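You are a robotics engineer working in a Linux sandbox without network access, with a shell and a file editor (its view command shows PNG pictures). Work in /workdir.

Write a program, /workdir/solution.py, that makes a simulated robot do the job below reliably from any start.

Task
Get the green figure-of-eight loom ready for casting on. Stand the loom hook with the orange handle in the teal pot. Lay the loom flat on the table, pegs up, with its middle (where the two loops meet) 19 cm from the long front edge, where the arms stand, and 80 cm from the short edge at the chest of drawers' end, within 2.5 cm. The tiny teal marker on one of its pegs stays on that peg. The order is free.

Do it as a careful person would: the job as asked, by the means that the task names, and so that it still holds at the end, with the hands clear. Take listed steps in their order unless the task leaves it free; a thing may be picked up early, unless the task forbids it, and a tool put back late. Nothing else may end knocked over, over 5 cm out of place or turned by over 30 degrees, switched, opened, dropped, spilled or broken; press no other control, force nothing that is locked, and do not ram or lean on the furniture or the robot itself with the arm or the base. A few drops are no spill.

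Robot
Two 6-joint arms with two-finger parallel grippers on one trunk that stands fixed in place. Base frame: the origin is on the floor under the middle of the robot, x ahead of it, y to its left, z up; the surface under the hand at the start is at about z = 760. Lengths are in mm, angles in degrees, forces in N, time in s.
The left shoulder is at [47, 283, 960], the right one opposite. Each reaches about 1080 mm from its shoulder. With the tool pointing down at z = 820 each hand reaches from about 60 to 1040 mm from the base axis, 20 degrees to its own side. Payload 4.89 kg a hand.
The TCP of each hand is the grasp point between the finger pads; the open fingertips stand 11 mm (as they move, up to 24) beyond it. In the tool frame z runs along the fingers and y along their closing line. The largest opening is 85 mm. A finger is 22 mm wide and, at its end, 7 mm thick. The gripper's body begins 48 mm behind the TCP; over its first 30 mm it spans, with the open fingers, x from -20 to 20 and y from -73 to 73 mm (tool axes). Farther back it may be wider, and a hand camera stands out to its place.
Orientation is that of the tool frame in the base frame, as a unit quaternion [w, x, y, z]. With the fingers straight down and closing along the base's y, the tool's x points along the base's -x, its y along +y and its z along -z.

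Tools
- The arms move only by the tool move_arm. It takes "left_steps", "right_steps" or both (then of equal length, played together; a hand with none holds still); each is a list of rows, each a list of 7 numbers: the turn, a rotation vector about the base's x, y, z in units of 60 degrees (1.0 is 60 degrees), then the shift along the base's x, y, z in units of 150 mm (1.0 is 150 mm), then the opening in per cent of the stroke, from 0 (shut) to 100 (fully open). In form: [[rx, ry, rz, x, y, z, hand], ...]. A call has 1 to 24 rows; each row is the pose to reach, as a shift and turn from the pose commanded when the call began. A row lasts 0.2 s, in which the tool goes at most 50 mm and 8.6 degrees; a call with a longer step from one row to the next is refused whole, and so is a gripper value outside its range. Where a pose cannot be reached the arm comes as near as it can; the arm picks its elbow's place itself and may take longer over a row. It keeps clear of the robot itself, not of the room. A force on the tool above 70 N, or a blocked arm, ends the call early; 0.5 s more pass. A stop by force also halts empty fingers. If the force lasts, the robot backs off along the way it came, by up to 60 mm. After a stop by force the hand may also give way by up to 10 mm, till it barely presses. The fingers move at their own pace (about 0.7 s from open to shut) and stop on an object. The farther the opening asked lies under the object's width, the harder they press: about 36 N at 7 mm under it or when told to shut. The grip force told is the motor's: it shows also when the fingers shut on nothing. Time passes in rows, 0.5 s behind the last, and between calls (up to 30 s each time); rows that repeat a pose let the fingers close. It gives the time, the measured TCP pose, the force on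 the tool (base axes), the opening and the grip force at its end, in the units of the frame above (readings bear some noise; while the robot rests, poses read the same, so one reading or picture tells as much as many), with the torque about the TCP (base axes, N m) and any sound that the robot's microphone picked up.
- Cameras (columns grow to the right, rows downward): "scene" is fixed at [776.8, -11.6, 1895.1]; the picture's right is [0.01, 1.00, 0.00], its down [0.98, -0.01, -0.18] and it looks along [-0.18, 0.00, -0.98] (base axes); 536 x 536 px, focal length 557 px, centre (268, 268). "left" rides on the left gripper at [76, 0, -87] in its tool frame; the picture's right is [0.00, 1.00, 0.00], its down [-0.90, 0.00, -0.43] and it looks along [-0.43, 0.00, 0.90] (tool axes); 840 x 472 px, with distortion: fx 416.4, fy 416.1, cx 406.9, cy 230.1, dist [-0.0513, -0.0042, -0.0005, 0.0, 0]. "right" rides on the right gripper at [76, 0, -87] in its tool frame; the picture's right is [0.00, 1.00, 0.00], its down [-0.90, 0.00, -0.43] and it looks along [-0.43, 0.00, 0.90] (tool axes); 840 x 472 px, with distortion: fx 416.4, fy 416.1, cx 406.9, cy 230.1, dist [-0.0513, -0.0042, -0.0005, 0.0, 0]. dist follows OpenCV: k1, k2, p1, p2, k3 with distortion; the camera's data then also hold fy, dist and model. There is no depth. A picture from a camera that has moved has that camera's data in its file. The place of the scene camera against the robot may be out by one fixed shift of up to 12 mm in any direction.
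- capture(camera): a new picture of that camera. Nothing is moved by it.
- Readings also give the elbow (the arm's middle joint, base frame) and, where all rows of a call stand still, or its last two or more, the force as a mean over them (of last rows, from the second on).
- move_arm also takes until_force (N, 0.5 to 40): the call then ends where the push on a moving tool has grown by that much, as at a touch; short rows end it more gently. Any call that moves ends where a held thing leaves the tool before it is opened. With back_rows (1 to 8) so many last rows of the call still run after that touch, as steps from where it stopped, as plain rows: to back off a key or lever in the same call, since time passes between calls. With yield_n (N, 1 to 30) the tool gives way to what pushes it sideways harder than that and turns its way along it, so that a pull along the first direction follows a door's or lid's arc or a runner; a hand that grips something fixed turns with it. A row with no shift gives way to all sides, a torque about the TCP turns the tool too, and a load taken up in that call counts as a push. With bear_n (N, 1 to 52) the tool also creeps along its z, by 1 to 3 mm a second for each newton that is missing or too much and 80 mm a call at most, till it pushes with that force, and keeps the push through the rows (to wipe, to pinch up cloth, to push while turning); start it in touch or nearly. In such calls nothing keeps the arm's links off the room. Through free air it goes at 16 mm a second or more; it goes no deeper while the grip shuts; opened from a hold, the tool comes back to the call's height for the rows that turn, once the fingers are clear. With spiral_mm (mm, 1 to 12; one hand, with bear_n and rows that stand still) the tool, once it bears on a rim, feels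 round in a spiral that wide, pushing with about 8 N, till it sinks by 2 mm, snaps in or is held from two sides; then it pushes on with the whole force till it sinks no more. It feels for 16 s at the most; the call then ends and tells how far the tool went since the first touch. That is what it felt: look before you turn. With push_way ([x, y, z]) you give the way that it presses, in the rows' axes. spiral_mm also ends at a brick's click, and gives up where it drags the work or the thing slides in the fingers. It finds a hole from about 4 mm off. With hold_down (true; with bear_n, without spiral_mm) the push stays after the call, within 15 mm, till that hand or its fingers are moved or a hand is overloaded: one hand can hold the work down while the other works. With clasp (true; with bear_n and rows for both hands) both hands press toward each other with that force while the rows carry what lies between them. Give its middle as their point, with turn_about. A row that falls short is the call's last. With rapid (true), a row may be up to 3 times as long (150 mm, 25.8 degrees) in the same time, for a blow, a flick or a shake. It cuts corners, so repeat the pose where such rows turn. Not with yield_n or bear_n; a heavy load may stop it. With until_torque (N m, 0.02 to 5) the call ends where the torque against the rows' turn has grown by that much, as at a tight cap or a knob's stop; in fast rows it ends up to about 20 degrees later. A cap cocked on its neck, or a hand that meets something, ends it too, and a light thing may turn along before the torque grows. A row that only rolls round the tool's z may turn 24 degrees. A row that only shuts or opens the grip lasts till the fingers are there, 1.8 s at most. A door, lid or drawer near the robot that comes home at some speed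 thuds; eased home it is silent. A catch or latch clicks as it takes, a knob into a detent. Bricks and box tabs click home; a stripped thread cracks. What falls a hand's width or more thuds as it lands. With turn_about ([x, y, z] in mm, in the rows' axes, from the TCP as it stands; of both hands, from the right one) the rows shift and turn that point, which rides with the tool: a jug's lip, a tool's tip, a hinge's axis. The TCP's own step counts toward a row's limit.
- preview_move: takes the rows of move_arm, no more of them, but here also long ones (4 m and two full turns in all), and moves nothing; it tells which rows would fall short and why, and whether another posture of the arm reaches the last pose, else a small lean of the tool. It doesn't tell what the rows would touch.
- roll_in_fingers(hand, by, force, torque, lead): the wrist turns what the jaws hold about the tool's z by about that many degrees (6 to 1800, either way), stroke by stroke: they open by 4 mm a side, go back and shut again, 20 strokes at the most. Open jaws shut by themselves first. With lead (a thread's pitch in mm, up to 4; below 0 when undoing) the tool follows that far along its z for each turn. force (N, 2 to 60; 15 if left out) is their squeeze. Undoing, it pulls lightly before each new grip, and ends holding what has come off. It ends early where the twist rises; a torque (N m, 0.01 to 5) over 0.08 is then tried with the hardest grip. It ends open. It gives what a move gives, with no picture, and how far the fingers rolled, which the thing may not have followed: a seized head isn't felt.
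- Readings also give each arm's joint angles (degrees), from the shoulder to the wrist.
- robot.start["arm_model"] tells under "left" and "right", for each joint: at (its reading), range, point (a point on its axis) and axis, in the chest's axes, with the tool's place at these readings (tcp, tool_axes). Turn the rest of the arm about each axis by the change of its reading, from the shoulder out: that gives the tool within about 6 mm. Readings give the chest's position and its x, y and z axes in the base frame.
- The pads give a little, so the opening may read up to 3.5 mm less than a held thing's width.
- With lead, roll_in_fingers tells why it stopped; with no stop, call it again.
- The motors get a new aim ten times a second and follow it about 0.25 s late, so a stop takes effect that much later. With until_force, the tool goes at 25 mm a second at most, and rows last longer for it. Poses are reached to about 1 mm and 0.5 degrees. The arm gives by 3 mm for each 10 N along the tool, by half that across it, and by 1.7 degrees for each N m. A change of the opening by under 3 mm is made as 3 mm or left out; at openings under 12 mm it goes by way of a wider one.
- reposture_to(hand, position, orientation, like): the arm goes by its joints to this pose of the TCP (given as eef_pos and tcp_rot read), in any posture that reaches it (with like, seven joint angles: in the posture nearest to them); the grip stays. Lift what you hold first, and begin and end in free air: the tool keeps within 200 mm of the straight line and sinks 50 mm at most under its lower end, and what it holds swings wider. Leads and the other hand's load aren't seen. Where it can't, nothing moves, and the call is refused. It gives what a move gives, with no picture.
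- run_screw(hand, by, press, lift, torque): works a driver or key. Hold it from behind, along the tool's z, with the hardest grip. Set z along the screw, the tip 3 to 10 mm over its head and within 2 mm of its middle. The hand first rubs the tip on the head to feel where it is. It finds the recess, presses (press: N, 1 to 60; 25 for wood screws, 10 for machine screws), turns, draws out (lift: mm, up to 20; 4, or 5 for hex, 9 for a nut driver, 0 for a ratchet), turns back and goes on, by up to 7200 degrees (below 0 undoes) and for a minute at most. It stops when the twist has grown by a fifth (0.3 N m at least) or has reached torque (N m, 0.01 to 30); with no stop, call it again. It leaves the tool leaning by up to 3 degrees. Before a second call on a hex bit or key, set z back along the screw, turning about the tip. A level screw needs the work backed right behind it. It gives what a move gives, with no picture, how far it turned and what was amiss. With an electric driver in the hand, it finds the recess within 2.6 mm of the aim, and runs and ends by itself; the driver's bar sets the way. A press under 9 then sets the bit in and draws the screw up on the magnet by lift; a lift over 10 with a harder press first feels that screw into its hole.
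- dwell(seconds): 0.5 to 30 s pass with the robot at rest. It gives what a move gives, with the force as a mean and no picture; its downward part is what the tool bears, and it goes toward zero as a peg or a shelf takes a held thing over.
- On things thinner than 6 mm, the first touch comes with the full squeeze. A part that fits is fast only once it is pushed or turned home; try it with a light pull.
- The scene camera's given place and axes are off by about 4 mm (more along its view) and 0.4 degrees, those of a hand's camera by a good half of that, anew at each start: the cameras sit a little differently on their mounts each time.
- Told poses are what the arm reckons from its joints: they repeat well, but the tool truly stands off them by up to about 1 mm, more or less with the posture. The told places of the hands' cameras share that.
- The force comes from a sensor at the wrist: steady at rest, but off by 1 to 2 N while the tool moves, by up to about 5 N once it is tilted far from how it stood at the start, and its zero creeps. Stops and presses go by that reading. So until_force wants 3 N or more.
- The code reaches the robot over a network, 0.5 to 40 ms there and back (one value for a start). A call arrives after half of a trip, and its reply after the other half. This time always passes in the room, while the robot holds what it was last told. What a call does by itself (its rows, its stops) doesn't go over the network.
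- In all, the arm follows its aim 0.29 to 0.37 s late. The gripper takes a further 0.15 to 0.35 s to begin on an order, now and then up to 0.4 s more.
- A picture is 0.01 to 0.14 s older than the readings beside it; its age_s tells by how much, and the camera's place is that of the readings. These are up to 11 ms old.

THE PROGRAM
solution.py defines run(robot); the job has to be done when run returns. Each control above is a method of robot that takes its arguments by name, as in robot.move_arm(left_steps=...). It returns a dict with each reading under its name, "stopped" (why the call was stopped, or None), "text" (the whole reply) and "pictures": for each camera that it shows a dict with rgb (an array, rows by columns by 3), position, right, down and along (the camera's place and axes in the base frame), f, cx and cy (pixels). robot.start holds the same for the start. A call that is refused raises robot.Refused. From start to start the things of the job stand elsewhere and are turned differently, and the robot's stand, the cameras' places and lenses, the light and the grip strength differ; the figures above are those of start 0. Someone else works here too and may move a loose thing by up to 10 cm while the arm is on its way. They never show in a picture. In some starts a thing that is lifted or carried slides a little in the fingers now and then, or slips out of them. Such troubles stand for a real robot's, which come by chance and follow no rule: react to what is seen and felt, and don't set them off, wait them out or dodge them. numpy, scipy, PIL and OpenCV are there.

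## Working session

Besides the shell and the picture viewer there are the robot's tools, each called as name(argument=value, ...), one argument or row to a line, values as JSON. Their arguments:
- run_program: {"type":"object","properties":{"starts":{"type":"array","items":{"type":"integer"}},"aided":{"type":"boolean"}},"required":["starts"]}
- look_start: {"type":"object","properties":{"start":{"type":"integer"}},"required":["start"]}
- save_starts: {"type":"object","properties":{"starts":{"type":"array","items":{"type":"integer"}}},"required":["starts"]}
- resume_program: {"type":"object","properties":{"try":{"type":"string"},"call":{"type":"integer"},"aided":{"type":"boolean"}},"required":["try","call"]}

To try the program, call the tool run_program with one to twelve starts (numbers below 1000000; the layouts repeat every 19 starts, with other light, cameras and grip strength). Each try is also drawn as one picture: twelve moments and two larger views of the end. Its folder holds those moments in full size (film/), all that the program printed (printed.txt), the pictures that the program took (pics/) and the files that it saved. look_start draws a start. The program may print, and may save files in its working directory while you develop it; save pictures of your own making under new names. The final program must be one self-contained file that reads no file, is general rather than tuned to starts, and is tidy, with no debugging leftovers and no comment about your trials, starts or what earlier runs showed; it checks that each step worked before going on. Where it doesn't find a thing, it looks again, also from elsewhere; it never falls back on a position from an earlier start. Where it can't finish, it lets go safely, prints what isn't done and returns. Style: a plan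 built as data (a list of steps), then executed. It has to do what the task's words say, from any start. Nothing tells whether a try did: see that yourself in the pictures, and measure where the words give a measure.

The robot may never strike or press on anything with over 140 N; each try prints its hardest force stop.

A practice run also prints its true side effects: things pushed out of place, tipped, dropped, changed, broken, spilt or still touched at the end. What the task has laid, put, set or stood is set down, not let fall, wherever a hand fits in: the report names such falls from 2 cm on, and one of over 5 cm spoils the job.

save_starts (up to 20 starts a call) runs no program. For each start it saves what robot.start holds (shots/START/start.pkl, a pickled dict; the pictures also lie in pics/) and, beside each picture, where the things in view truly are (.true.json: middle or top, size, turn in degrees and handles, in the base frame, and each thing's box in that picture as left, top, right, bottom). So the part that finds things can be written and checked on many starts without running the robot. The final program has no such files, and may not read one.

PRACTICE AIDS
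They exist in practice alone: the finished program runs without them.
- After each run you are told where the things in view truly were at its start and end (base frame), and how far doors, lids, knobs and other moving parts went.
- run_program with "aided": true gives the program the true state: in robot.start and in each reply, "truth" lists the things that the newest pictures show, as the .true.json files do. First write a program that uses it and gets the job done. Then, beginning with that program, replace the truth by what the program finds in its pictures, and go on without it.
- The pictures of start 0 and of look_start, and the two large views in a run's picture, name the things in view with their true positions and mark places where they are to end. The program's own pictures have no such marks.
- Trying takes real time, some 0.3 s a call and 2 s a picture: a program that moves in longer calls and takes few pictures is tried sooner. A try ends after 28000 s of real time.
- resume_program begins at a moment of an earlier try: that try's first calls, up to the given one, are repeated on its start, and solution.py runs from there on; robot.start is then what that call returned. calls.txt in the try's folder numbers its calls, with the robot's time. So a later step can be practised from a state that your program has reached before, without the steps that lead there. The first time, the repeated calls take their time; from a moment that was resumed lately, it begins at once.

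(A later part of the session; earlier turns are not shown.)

View /workdir/runs/002_start1/pics/000_scene.png

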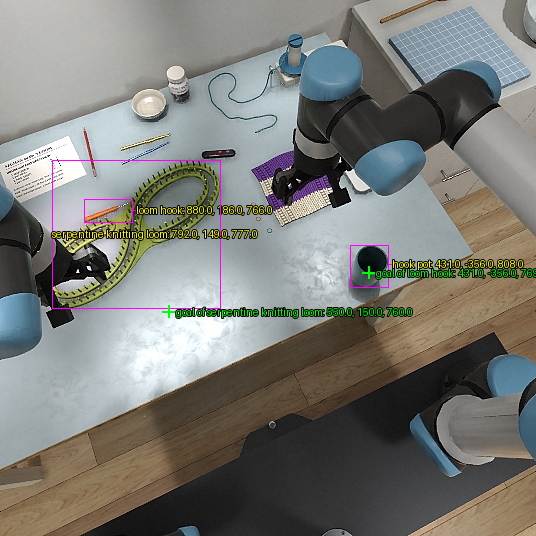

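View /workdir/shots/0/pics/000_left.png

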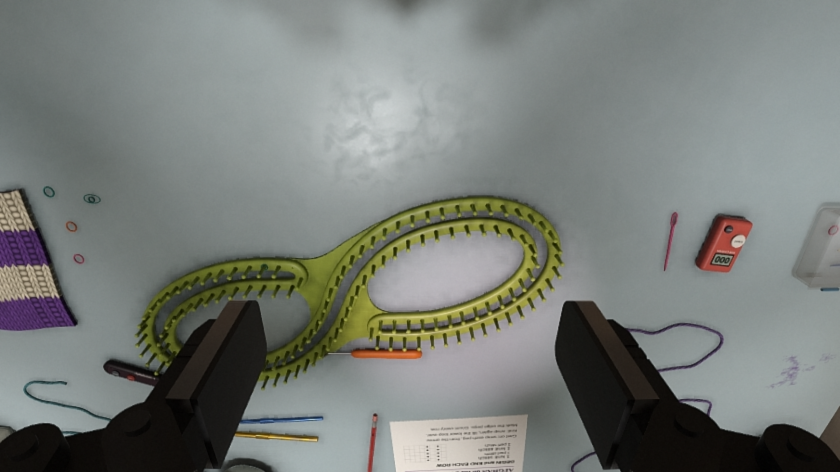

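```bash
cd /workdir; cat > solution.py <<'EOF'
import numpy as np, pickle
from scipy.spatial.transform import Rotation as Rot

DOWN = np.array([[-1.,0,0],[0,1,0],[0,0,-1]])
def rz(a): return Rot.from_euler('z',a,degrees=True).as_matrix()
def ry(a): return Rot.from_euler('y',a,degrees=True).as_matrix()
def pose(r,h):
    q=r[h+'_tcp_rot']; return np.array(r[h+'_eef_pos']), Rot.from_quat([q[1],q[2],q[3],q[0]]).as_matrix()
class B:
    def __init__(s,robot): s.robot=robot; s.r=robot.start; s.n=0
    def go(s,grip=100,**t):
        while True:
            n=1; d={}
            for h,(p,R) in t.items():
                p0,R0=pose(s.r,h); dp=np.array(p)-p0; rv=Rot.from_matrix(R@R0.T).as_rotvec(degrees=True)
                n=max(n,int(np.ceil(np.linalg.norm(dp)/45)),int(np.ceil(np.linalg.norm(rv)/8))); d[h]=(dp,rv)
            m=min(n,24)
            s.r=s.robot.move_arm(**{h+'_steps':[[*(rv*k/n/60),*(dp*k/n/150),grip] for k in range(1,m+1)] for h,(dp,rv) in d.items()})
            if m==n: break
        print(s.r['text'], list(s.r.get('pictures',{})))
    def cap(s,c):
        r=s.robot.capture(camera=c); pickle.dump(r['pictures'][c],open(f'cap{s.n:02d}_{c}.pkl','wb')); s.n+=1
        if s.n==1: print(r.keys(), r['text'])
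def cam(pos,yaw=0,pitch=25.5):
    R=rz(yaw)@ry(pitch)@DOWN
    return np.array(pos)-R@np.array([76,0,-87.]),R
def run(robot):
    b=B(robot)
    b.go(left=cam([760,150,1160]),right=cam([450,-520,1200]))
    b.cap('left'); b.cap('right'); b.cap('scene')
    b.go(left=cam([770,150,980]))
    b.cap('left')
    b.go(left=cam([800,20,980]))
    b.cap('left')
    b.go(left=cam([740,300,980]))
    b.cap('left')
    b.go(left=cam([800,180,930],0,0))
    b.cap('left')
    b.go(left=cam([600,100,900],0,-35))
    b.cap('left')
    b.go(left=cam([420,250,1200]),right=cam([541,-293,1050]))
    b.cap('left'); b.cap('right')
EOF
```

```text
(no output)
```

run_program(
  starts=[0],
  aided=true,
)

```text
start 0: the program ran to its end; ended at 13 s after 17 calls; force stops 0; side effects: none; picture: runs/003_start0/film.png
truly, at the start (base frame, mm): loom hook middle [880.0, 186.0, 766.0], turned -90.0 degrees; hook pot middle [541.0, -293.0, 808.0], turned -75.0 degrees; serpentine knitting loom middle [792.0, 150.0, 777.0], turned -90.0 degrees; craft table front top [490.0, 150.0, 760.0], turned -90.0 degrees; ring stitch marker middle [645.0, -185.0, 761.0], turned -90.0 degrees; coil stitch marker middle [655.0, -133.0, 761.0], turned -90.0 degrees; oval stitch marker middle [654.0, -133.0, 761.0], turned -93.0 degrees; ring stitch marker middle [690.0, -172.0, 761.0], turned -60.0 degrees; ring stitch marker middle [735.0, -178.0, 761.0], turned -30.0 degrees; knitted swatch middle [744.0, -313.0, 765.0], its own corners [[640.0, -218.0, 765.0], [642.0, -405.0, 765.0], [840.0, -403.0, 765.0], [837.0, -216.0, 765.0]], 100% lying open
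truly, at the end (base frame, mm): loom hook middle [880.0, 186.0, 766.0], turned -90.0 degrees; hook pot middle [541.0, -293.0, 808.0], turned -75.0 degrees; serpentine knitting loom middle [792.0, 150.0, 777.0], turned -90.0 degrees; craft table front top [490.0, 150.0, 760.0], turned -90.0 degrees; ring stitch marker middle [645.0, -185.0, 761.0], turned -90.0 degrees; ring stitch marker middle [690.0, -172.0, 761.0], turned -60.0 degrees; knitted swatch middle [744.0, -313.0, 765.0], its own corners [[640.0, -218.0, 765.0], [642.0, -405.0, 765.0], [840.0, -403.0, 765.0], [837.0, -216.0, 765.0]], 100% lying open; ring stitch marker middle [735.0, -178.0, 761.0], turned -30.0 degrees; yarn scale middle [750.0, -535.0, 769.0], turned -90.0 degrees; yarn scale tare button middle [664.0, -590.0, 779.0], slid to -0.0 (shut 0.0, open 2.0); lamp key middle [923.0, -158.0, 773.0], slid to -0.0 (shut 0.0, open 1.0); lamp remote middle [923.0, -153.0, 766.0], turned -110.0 degrees
truly, parts that move: yarn scale tare button slides from 0 (shut) to 2 (open) mm: -0 at the start, -0 to -0 on the way, -0 at the end; lamp key slides from 0 (shut) to 1 (open) mm: -0 at the start, -0 to -0 on the way, -0 at the end; spot key slides from 0 (shut) to 1 (open) mm: -0 at the start, -0 to -0 on the way, -0 at the end
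3.9]
left joints allow a turn about the tool's z of: [170.0, -170.0]
chest position: [0.2, 0.1, 959.9]
chest axes: [[1.0, 0.0002, 0.0], [-0.0002, 1.0, 0.0], [0.0, 0.0, 1.0]] []
time_s: 9.0
left_eef_pos: [876.6, 179.8, 843.3]
left_tcp_rot: [-0.004, -0.001, 1.0, 0.003]
left_force: [-0.2, 0.4, 0.0]
left_torque: [-0.08, -0.03, 0.0]
left_width: 85.0
left_grip_force: 0.1
left_joint angles: [7.4, 58.6, 0.0, 45.5, 103.7, 90.3, 7.5]
left_elbow: [418.9, 366.2, 1181.9]
right_eef_pos: [480.9, -520.0, 1089.1]
right_tcp_rot: [-0.22, -0.001, 0.976, 0.0]
right_force: [-0.4, 0.1, 0.0]
right_torque: [-0.02, -0.09, 0.02]
right_width: 85.0
right_grip_force: 0.0
right_joint angles: [-25.3, 4.7, 0.0, 90.6, 72.1, 100.6, -23.2]
right_elbow: [93.9, -428.9, 1384.0]
left joints allow a turn about the tool's z of: [180.0, -160.0]
chest position: [0.2, -0.0, 959.9]
chest axes: [[1.0, -0.0001, 0.0], [0.0001, 1.0, 0.0], [0.0, 0.0, 1.0]] []
time_s: 10.7
left_eef_pos: [712.2, 100.6, 872.1]
left_tcp_rot: [0.305, -0.001, 0.952, -0.001]
left_force: [-0.1, 0.4, -1.3]
left_torque: [0.01, -0.16, -0.01]
left_width: 85.0
left_grip_force: 0.1
left_joint angles: [19.1, 35.2, 0.0, 103.3, 172.5, 100.9, 15.8]
left_elbow: [289.1, 333.2, 1307.1]
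right_eef_pos: [481.2, -519.8, 1089.0]
right_tcp_rot: [-0.22, -0.001, 0.976, 0.0]
right_force: [-0.7, 0.4, 0.3]
right_torque: [-0.07, -0.14, 0.05]
right_width: 85.0
right_grip_force: 0.0
right_joint angles: [-25.3, 4.7, 0.0, 90.6, 72.1, 100.6, -23.2]
right_elbow: [94.9, -429.1, 1383.9]
left joints allow a turn about the tool's z of: [190.0, -160.0]
chest position: [0.3, -0.0, 959.9]
chest axes: [[1.0, 0.0001, -0.0001], [-0.0001, 1.0, 0.0], [0.0001, 0.0, 1.0]] []
time_s: 13.2
left_eef_pos: [450.5, 249.4, 1089.1]
left_tcp_rot: [-0.221, -0.001, 0.975, -0.003]
left_force: [-0.1, 0.5, 0.4]
left_torque: [-0.09, 0.01, 0.03]
left_width: 85.0
left_grip_force: 0.0
left_joint angles: [4.0, 3.3, 0.0, 91.6, 69.5, 87.9, 3.6]
left_elbow: [84.0, 410.9, 1383.8]
right_eef_pos: [572.1, -293.0, 938.9]
right_tcp_rot: [-0.221, -0.001, 0.975, -0.001]
right_force: [-0.6, -0.2, 0.6]
right_torque: [0.02, -0.17, 0.02]
right_width: 85.0
right_grip_force: 0.0
right_joint angles: [-0.6, 22.6, 0.0, 90.2, 87.3, 90.4, -0.6]
right_elbow: [223.0, -415.0, 1352.0]
left joints allow a turn about the tool's z of: [170.0, -170.0]
right joints allow a turn about the tool's z of: [170.0, -170.0]
chest position: [0.2, -0.0, 959.9]
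chest axes: [[1.0, 0.0001, 0.0], [-0.0001, 1.0, 0.0], [0.0, 0.0, 1.0]] []
```

```bash
cd /workdir; ls -R runs/003_start0 | head -70; cat runs/003_start0/calls.txt | cut -c1-200; head -50 runs/003_start0/printed.txt
```

```text
runs/003_start0:
calls.txt
cap00_left.pkl
cap01_right.pkl
cap02_scene.pkl
cap03_left.pkl
cap04_left.pkl
cap05_left.pkl
cap06_left.pkl
cap07_left.pkl
cap08_left.pkl
cap09_right.pkl
film
film.png
pics
printed.txt
solution.py

runs/003_start0/film:
00_0s.png
01_0s.png
02_3s.png
03_3s.png
04_3s.png
05_3s.png
06_9s.png
07_9s.png
08_9s.png
09_9s.png
10_13s.png
11_13s.png

runs/003_start0/pics:
000_left.json
000_left.png
000_right.json
000_right.png
000_scene.json
000_scene.png
002_left.json
002_left.png
003_right.json
003_right.png
004_scene.json
004_scene.png
006_left.json
006_left.png
008_left.json
008_left.png
010_left.json
010_left.png
013_left.json
013_left.png
015_left.json
015_left.png
017_left.json
017_left.png
018_right.json
018_right.png
1 2.6 s move_arm
2 2.7 s capture
3 2.8 s capture
4 2.8 s capture
5 4.5 s move_arm
6 4.5 s capture
7 5.7 s move_arm
8 5.8 s capture
9 7.5 s move_arm
10 7.5 s capture
11 9.0 s move_arm
12 9.0 s capture
13 10.7 s move_arm
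14 10.7 s capture
15 13.2 s move_arm
16 13.2 s capture
17 13.2 s capture
time_s: 2.6
left_eef_pos: [763.4, 160.4, 1055.8]
left_tcp_rot: [-0.194, 0.0, 0.981, 0.001]
left_force: [-0.8, 0.3, 0.5]
left_torque: [-0.05, -0.11, 0.01]
left_width: 85.0
left_grip_force: 0.0
left_joint angles: [8.9, 61.5, 0.0, 5.4, 44.6, 86.7, 8.2]
left_elbow: [428.2, 355.0, 1162.9]
left hand out of reach, approached as far as the arm can: row 8 (row 8: joint 3 at its end (1 is at the shoulder); short by 30.0 mm and 3.0 degrees)
right_eef_pos: [480.7, -520.3, 1088.9]
right_tcp_rot: [-0.22, -0.001, 0.976, 0.001]
right_force: [-0.3, 0.4, 0.3]
right_torque: [-0.06, -0.06, 0.05]
right_width: 85.0
right_grip_force: 0.2
right_joint angles: [-25.3, 4.8, 0.0, 90.6, 72.1, 100.6, -23.2]
right_elbow: [95.0, -429.1, 1383.9]
left joints allow a turn about the tool's z of: [180.0, -160.0]
right joints allow a turn about the tool's z of: [190.0, -150.0]
chest position: [0.3, -0.0, 959.9]
chest axes: [[1.0, -0.0001, 0.0], [0.0001, 1.0, -0.0001], [0.0, 0.0001, 1.0]] []
dict_keys(['stopped', 'text', 'taken', 'truth', 'pictures']) taken
time_s: 4.5
left_eef_pos: [801.7, 149.9, 869.9]
left_tcp_rot: [-0.222, 0.001, 0.975, -0.001]
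left_force: [-0.2, -0.5, 1.0]
left_torque: [0.04, -0.03, -0.02]
left_width: 85.0
left_grip_force: 0.0
left_joint angles: [9.0, 68.8, 0.0, 18.6, 62.1, 86.0, 8.0]
left_elbow: [449.9, 351.1, 1112.9]
right_eef_pos: [480.6, -520.4, 1088.9]
right_tcp_rot: [-0.22, -0.001, 0.976, 0.0]
right_force: [-0.6, -0.2, 0.5]
right_torque: [0.01, -0.13, 0.02]
right_width: 85.0
right_grip_force: 0.1
right_joint angles: [-25.3, 4.7, 0.0, 90.6, 72.1, 100.6, -23.2]
right_elbow: [95.0, -429.1, 1383.9]
left joints allow a turn about the tool's z of: [180.0, -160.0]
chest position: [-0.0, -0.1, 959.9]
chest axes: [[1.0, 0.0, 0.0002], [0.0, 1.0, 0.0001], [-0.0002, -0.0001, 1.0]] []
time_s: 5.7
left_eef_pos: [806.5, 124.6, 868.5]
left_tcp_rot: [-0.22, 0.001, 0.976, -0.001]
left_force: [-1.0, 0.8, 0.1]
left_torque: [-0.12, -0.1, 0.04]
left_width: 85.0
left_grip_force: 0.1
```

View /workdir/runs/003_start0/pics/002_left.png

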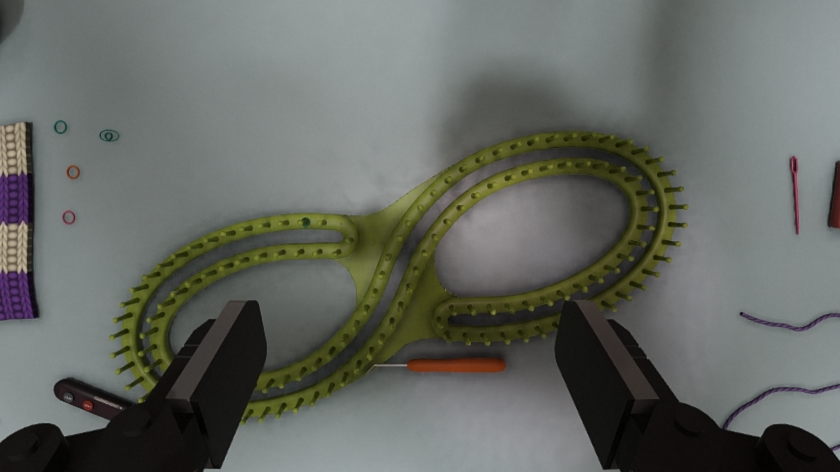

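View /workdir/runs/003_start0/pics/006_left.png

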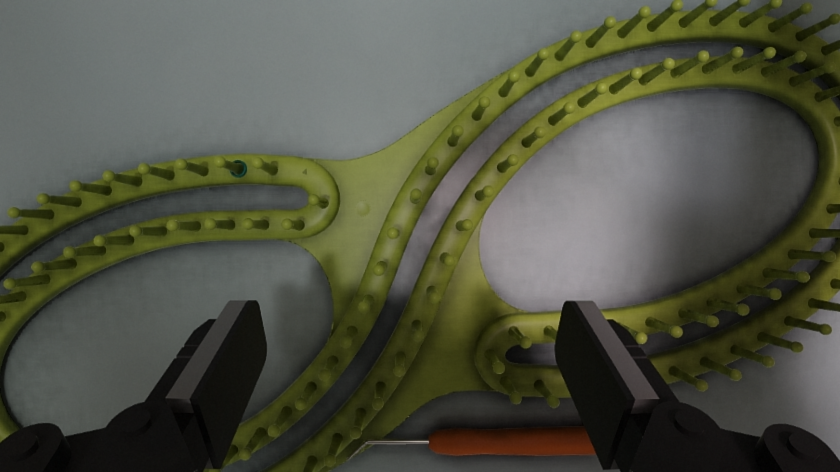

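View /workdir/runs/003_start0/pics/013_left.png

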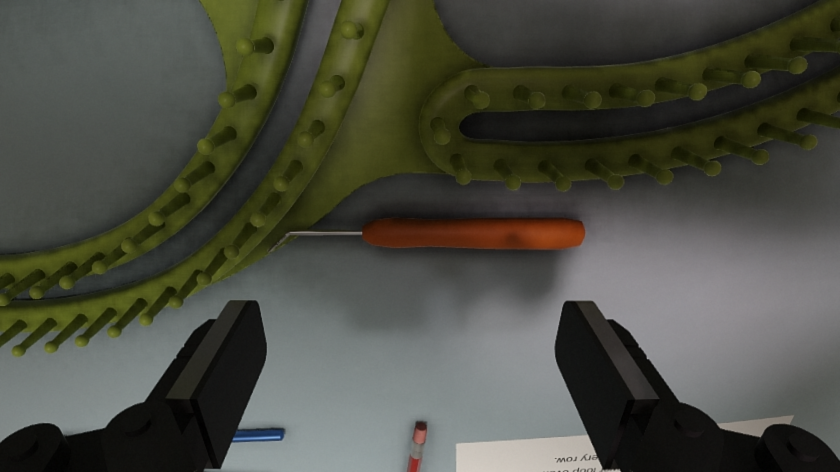

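View /workdir/runs/003_start0/pics/015_left.png

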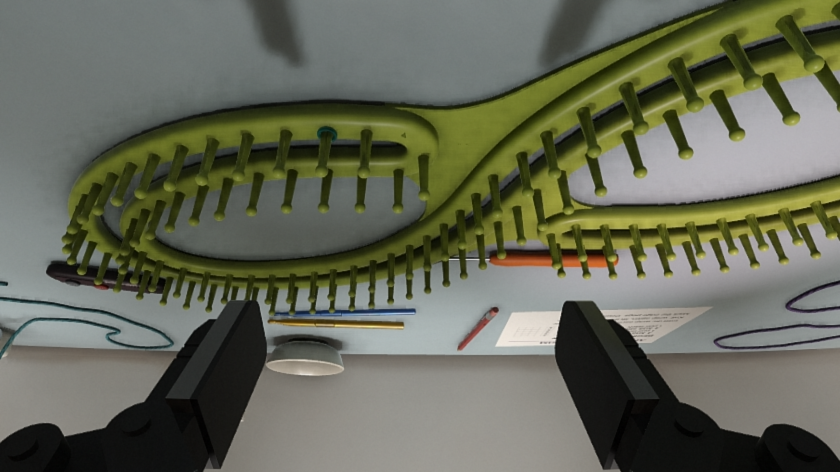

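View /workdir/runs/003_start0/pics/003_right.png

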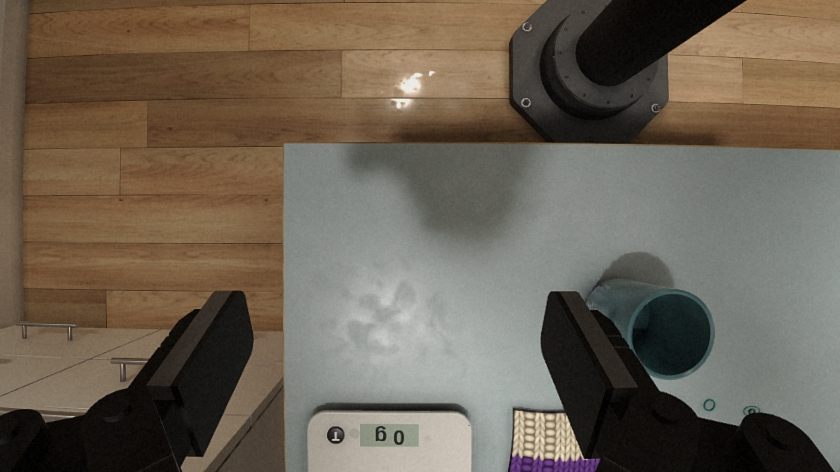

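View /workdir/runs/003_start0/pics/018_right.png

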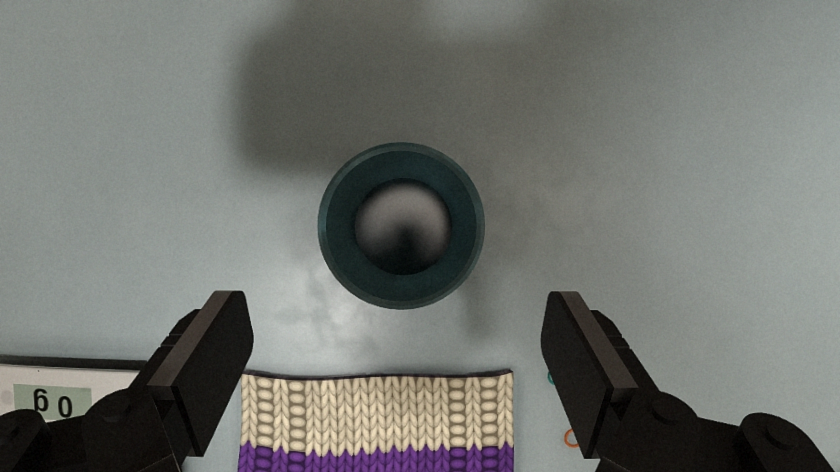

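```bash
cd /workdir; cat > tk.py <<'EOF'
import numpy as np, cv2, pickle, json, glob
from PIL import Image
def load(png):
    d=json.load(open(png[:-4]+'.json'))
    for k in ('position','right','down','along','dist'):
        if k in d: d[k]=np.array(d[k],float)
    d['rgb']=np.array(Image.open(png).convert('RGB')); return d
def project(p,P):
    d=np.asarray(P,float)-p['position']; z=d@p['along']; x=d@p['right']/z; y=d@p['down']/z
    if 'dist' in p:
        k1,k2,p1,p2,k3=p['dist']; r=x*x+y*y; g=1+r*(k1+r*(k2+r*k3))
        x,y=x*g+2*p1*x*y+p2*(r+2*x*x), y*g+p1*(r+2*y*y)+2*p2*x*y
    return np.stack([p['cx']+p['f']*x,p['cy']+p.get('fy',p['f'])*y],-1)
def ortho(p,x0,x1,y0,y1,z,s=1.):
    X,Y=np.meshgrid(np.arange(x0,x1,s),np.arange(y0,y1,s),indexing='ij')
    uv=project(p,np.stack([X,Y,np.full_like(X,z,dtype=float)],-1)).astype(np.float32)
    return cv2.remap(p['rgb'],uv[...,0],uv[...,1],cv2.INTER_CUBIC)
def grid(im,x0,y0,s,step=50):
    im=im.copy()
    for x in range(int(np.ceil(x0/step))*step,int(x0+im.shape[0]*s),step):
        r=int(round((x-x0)/s)); im[r,::4]=(255,255,0); cv2.putText(im,str(x),(2,r-2),0,.4,(255,255,0))
    for y in range(int(np.ceil(y0/step))*step,int(y0+im.shape[1]*s),step):
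        c=int(round((y-y0)/s)); im[::4,c]=(255,255,0); cv2.putText(im,str(y),(c+2,12),0,.4,(255,255,0))
    return im
def bright(im,g=0.6): return (255*(im/255.)**g).astype(np.uint8)
EOF
python3 -c "
from tk import *
p=load('runs/003_start0/pics/002_left.png')
Image.fromarray(grid(bright(ortho(p,620,960,-150,450,766,0.4)),620,-150,0.4)).save('pics/a.png')
p=load('runs/003_start0/pics/013_left.png')
Image.fromarray(grid(bright(ortho(p,790,920,60,320,766,0.2)),790,60,0.2,10)).save('pics/b.png')
"
```

```text
(no output)
```

View /workdir/pics/a.png

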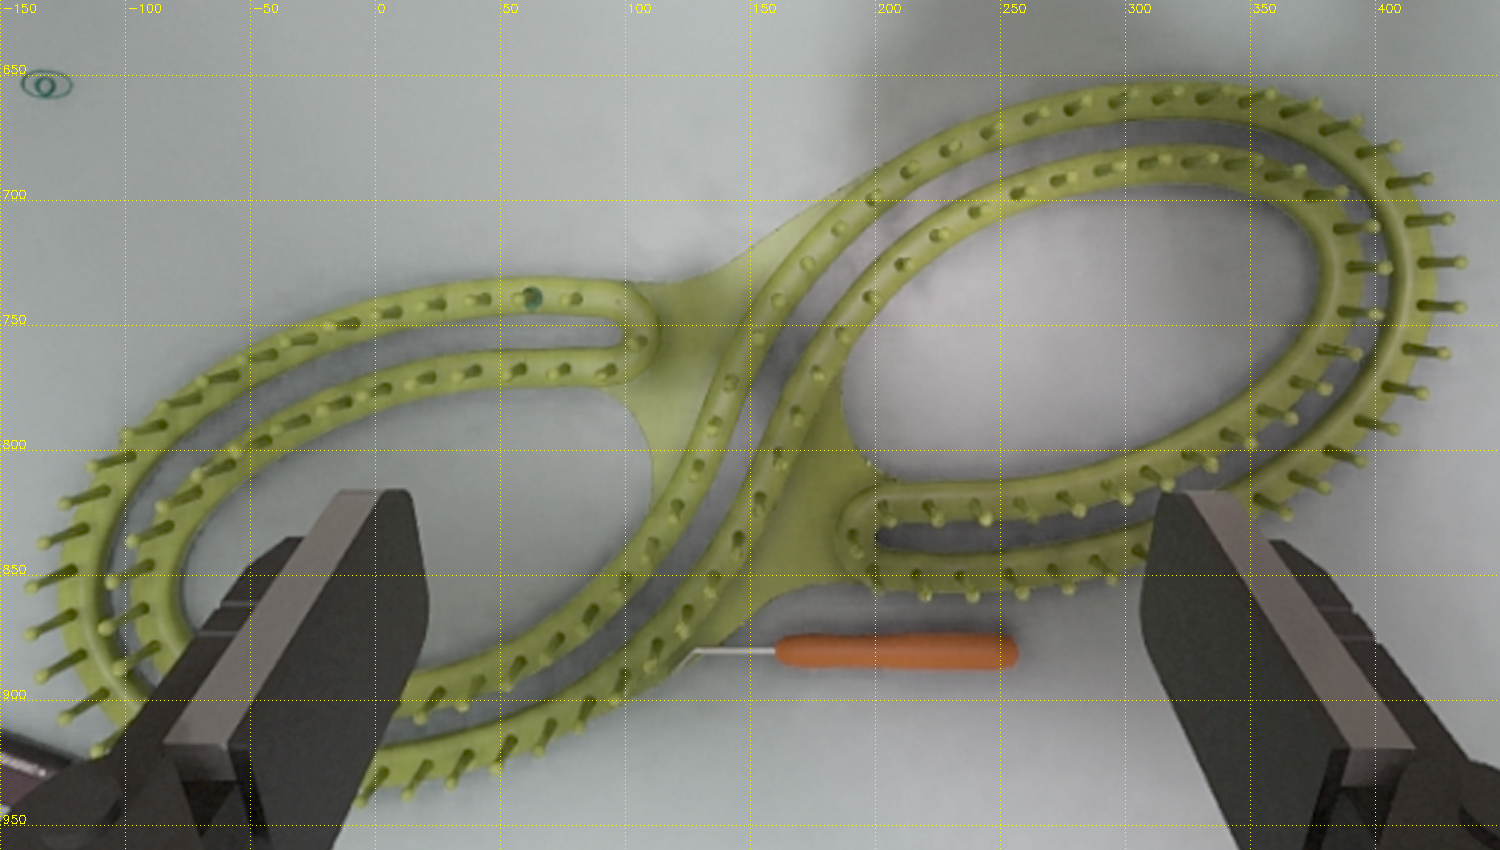

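View /workdir/pics/b.png

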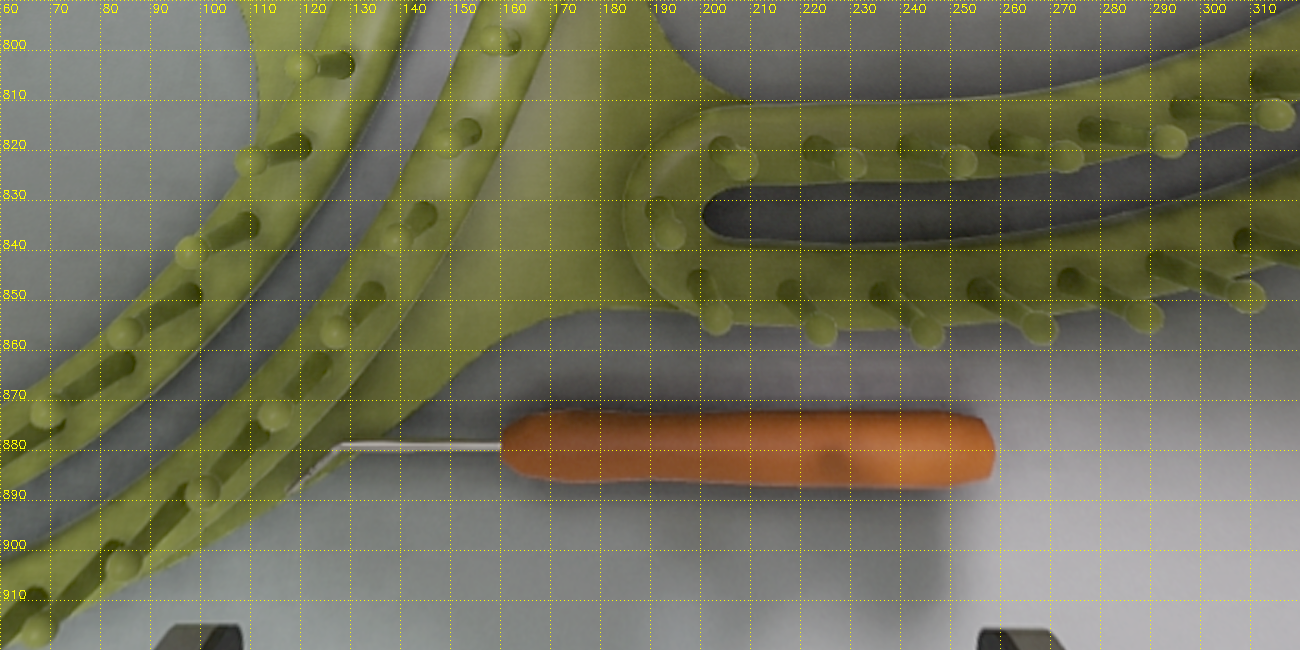

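View /workdir/runs/003_start0/film.png

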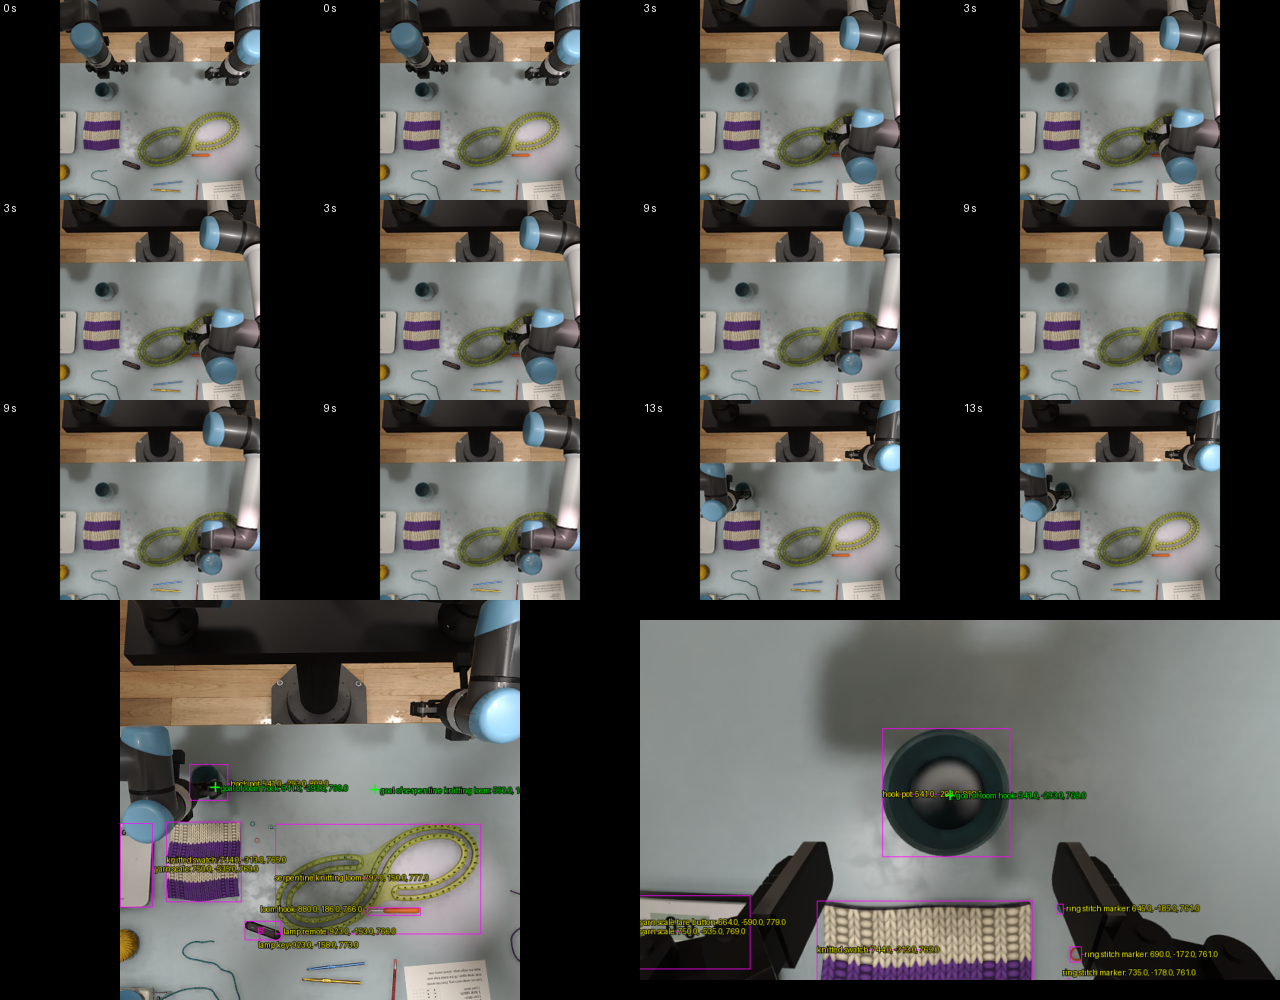

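```bash
cd /workdir; python3 - <<'EOF'
s=open('solution.py').read()
s=s[:s.index('def run(robot)')].replace("        print(s.r['text'], list(s.r.get('pictures',{})))\n","").replace("; pickle.dump(r['pictures'][c],open(f'cap{s.n:02d}_{c}.pkl','wb')); s.n+=1\n        if s.n==1: print(r.keys(), r['text'])","")
s+='''
def run(robot):
    b=B(robot)
    b.go(left=cam([470,230,1260]),right=cam([470,-480,1260]))
    b.cap('left'); b.cap('right')
    b.go(left=cam([640,150,1150],0,5),right=cam([520,-330,1150],0,15))
    b.cap('left'); b.cap('right')
    p0,R0=pose(b.r,'left')
    for t in (0,30):
        R=Rot.from_euler('x',t,degrees=True).as_matrix()@rz(-90)@DOWN
        rv=Rot.from_matrix(R@R0.T).as_rotvec(degrees=True)
        r=robot.preview_move(left_steps=[[*(rv/60),*((np.array([880,172+24*np.sin(np.radians(-t)),z])-p0)/150),100] for z in (850,785)])
        print(r)
'''
open('solution.py','w').write(s)
EOF
```

```text
(no output)
```

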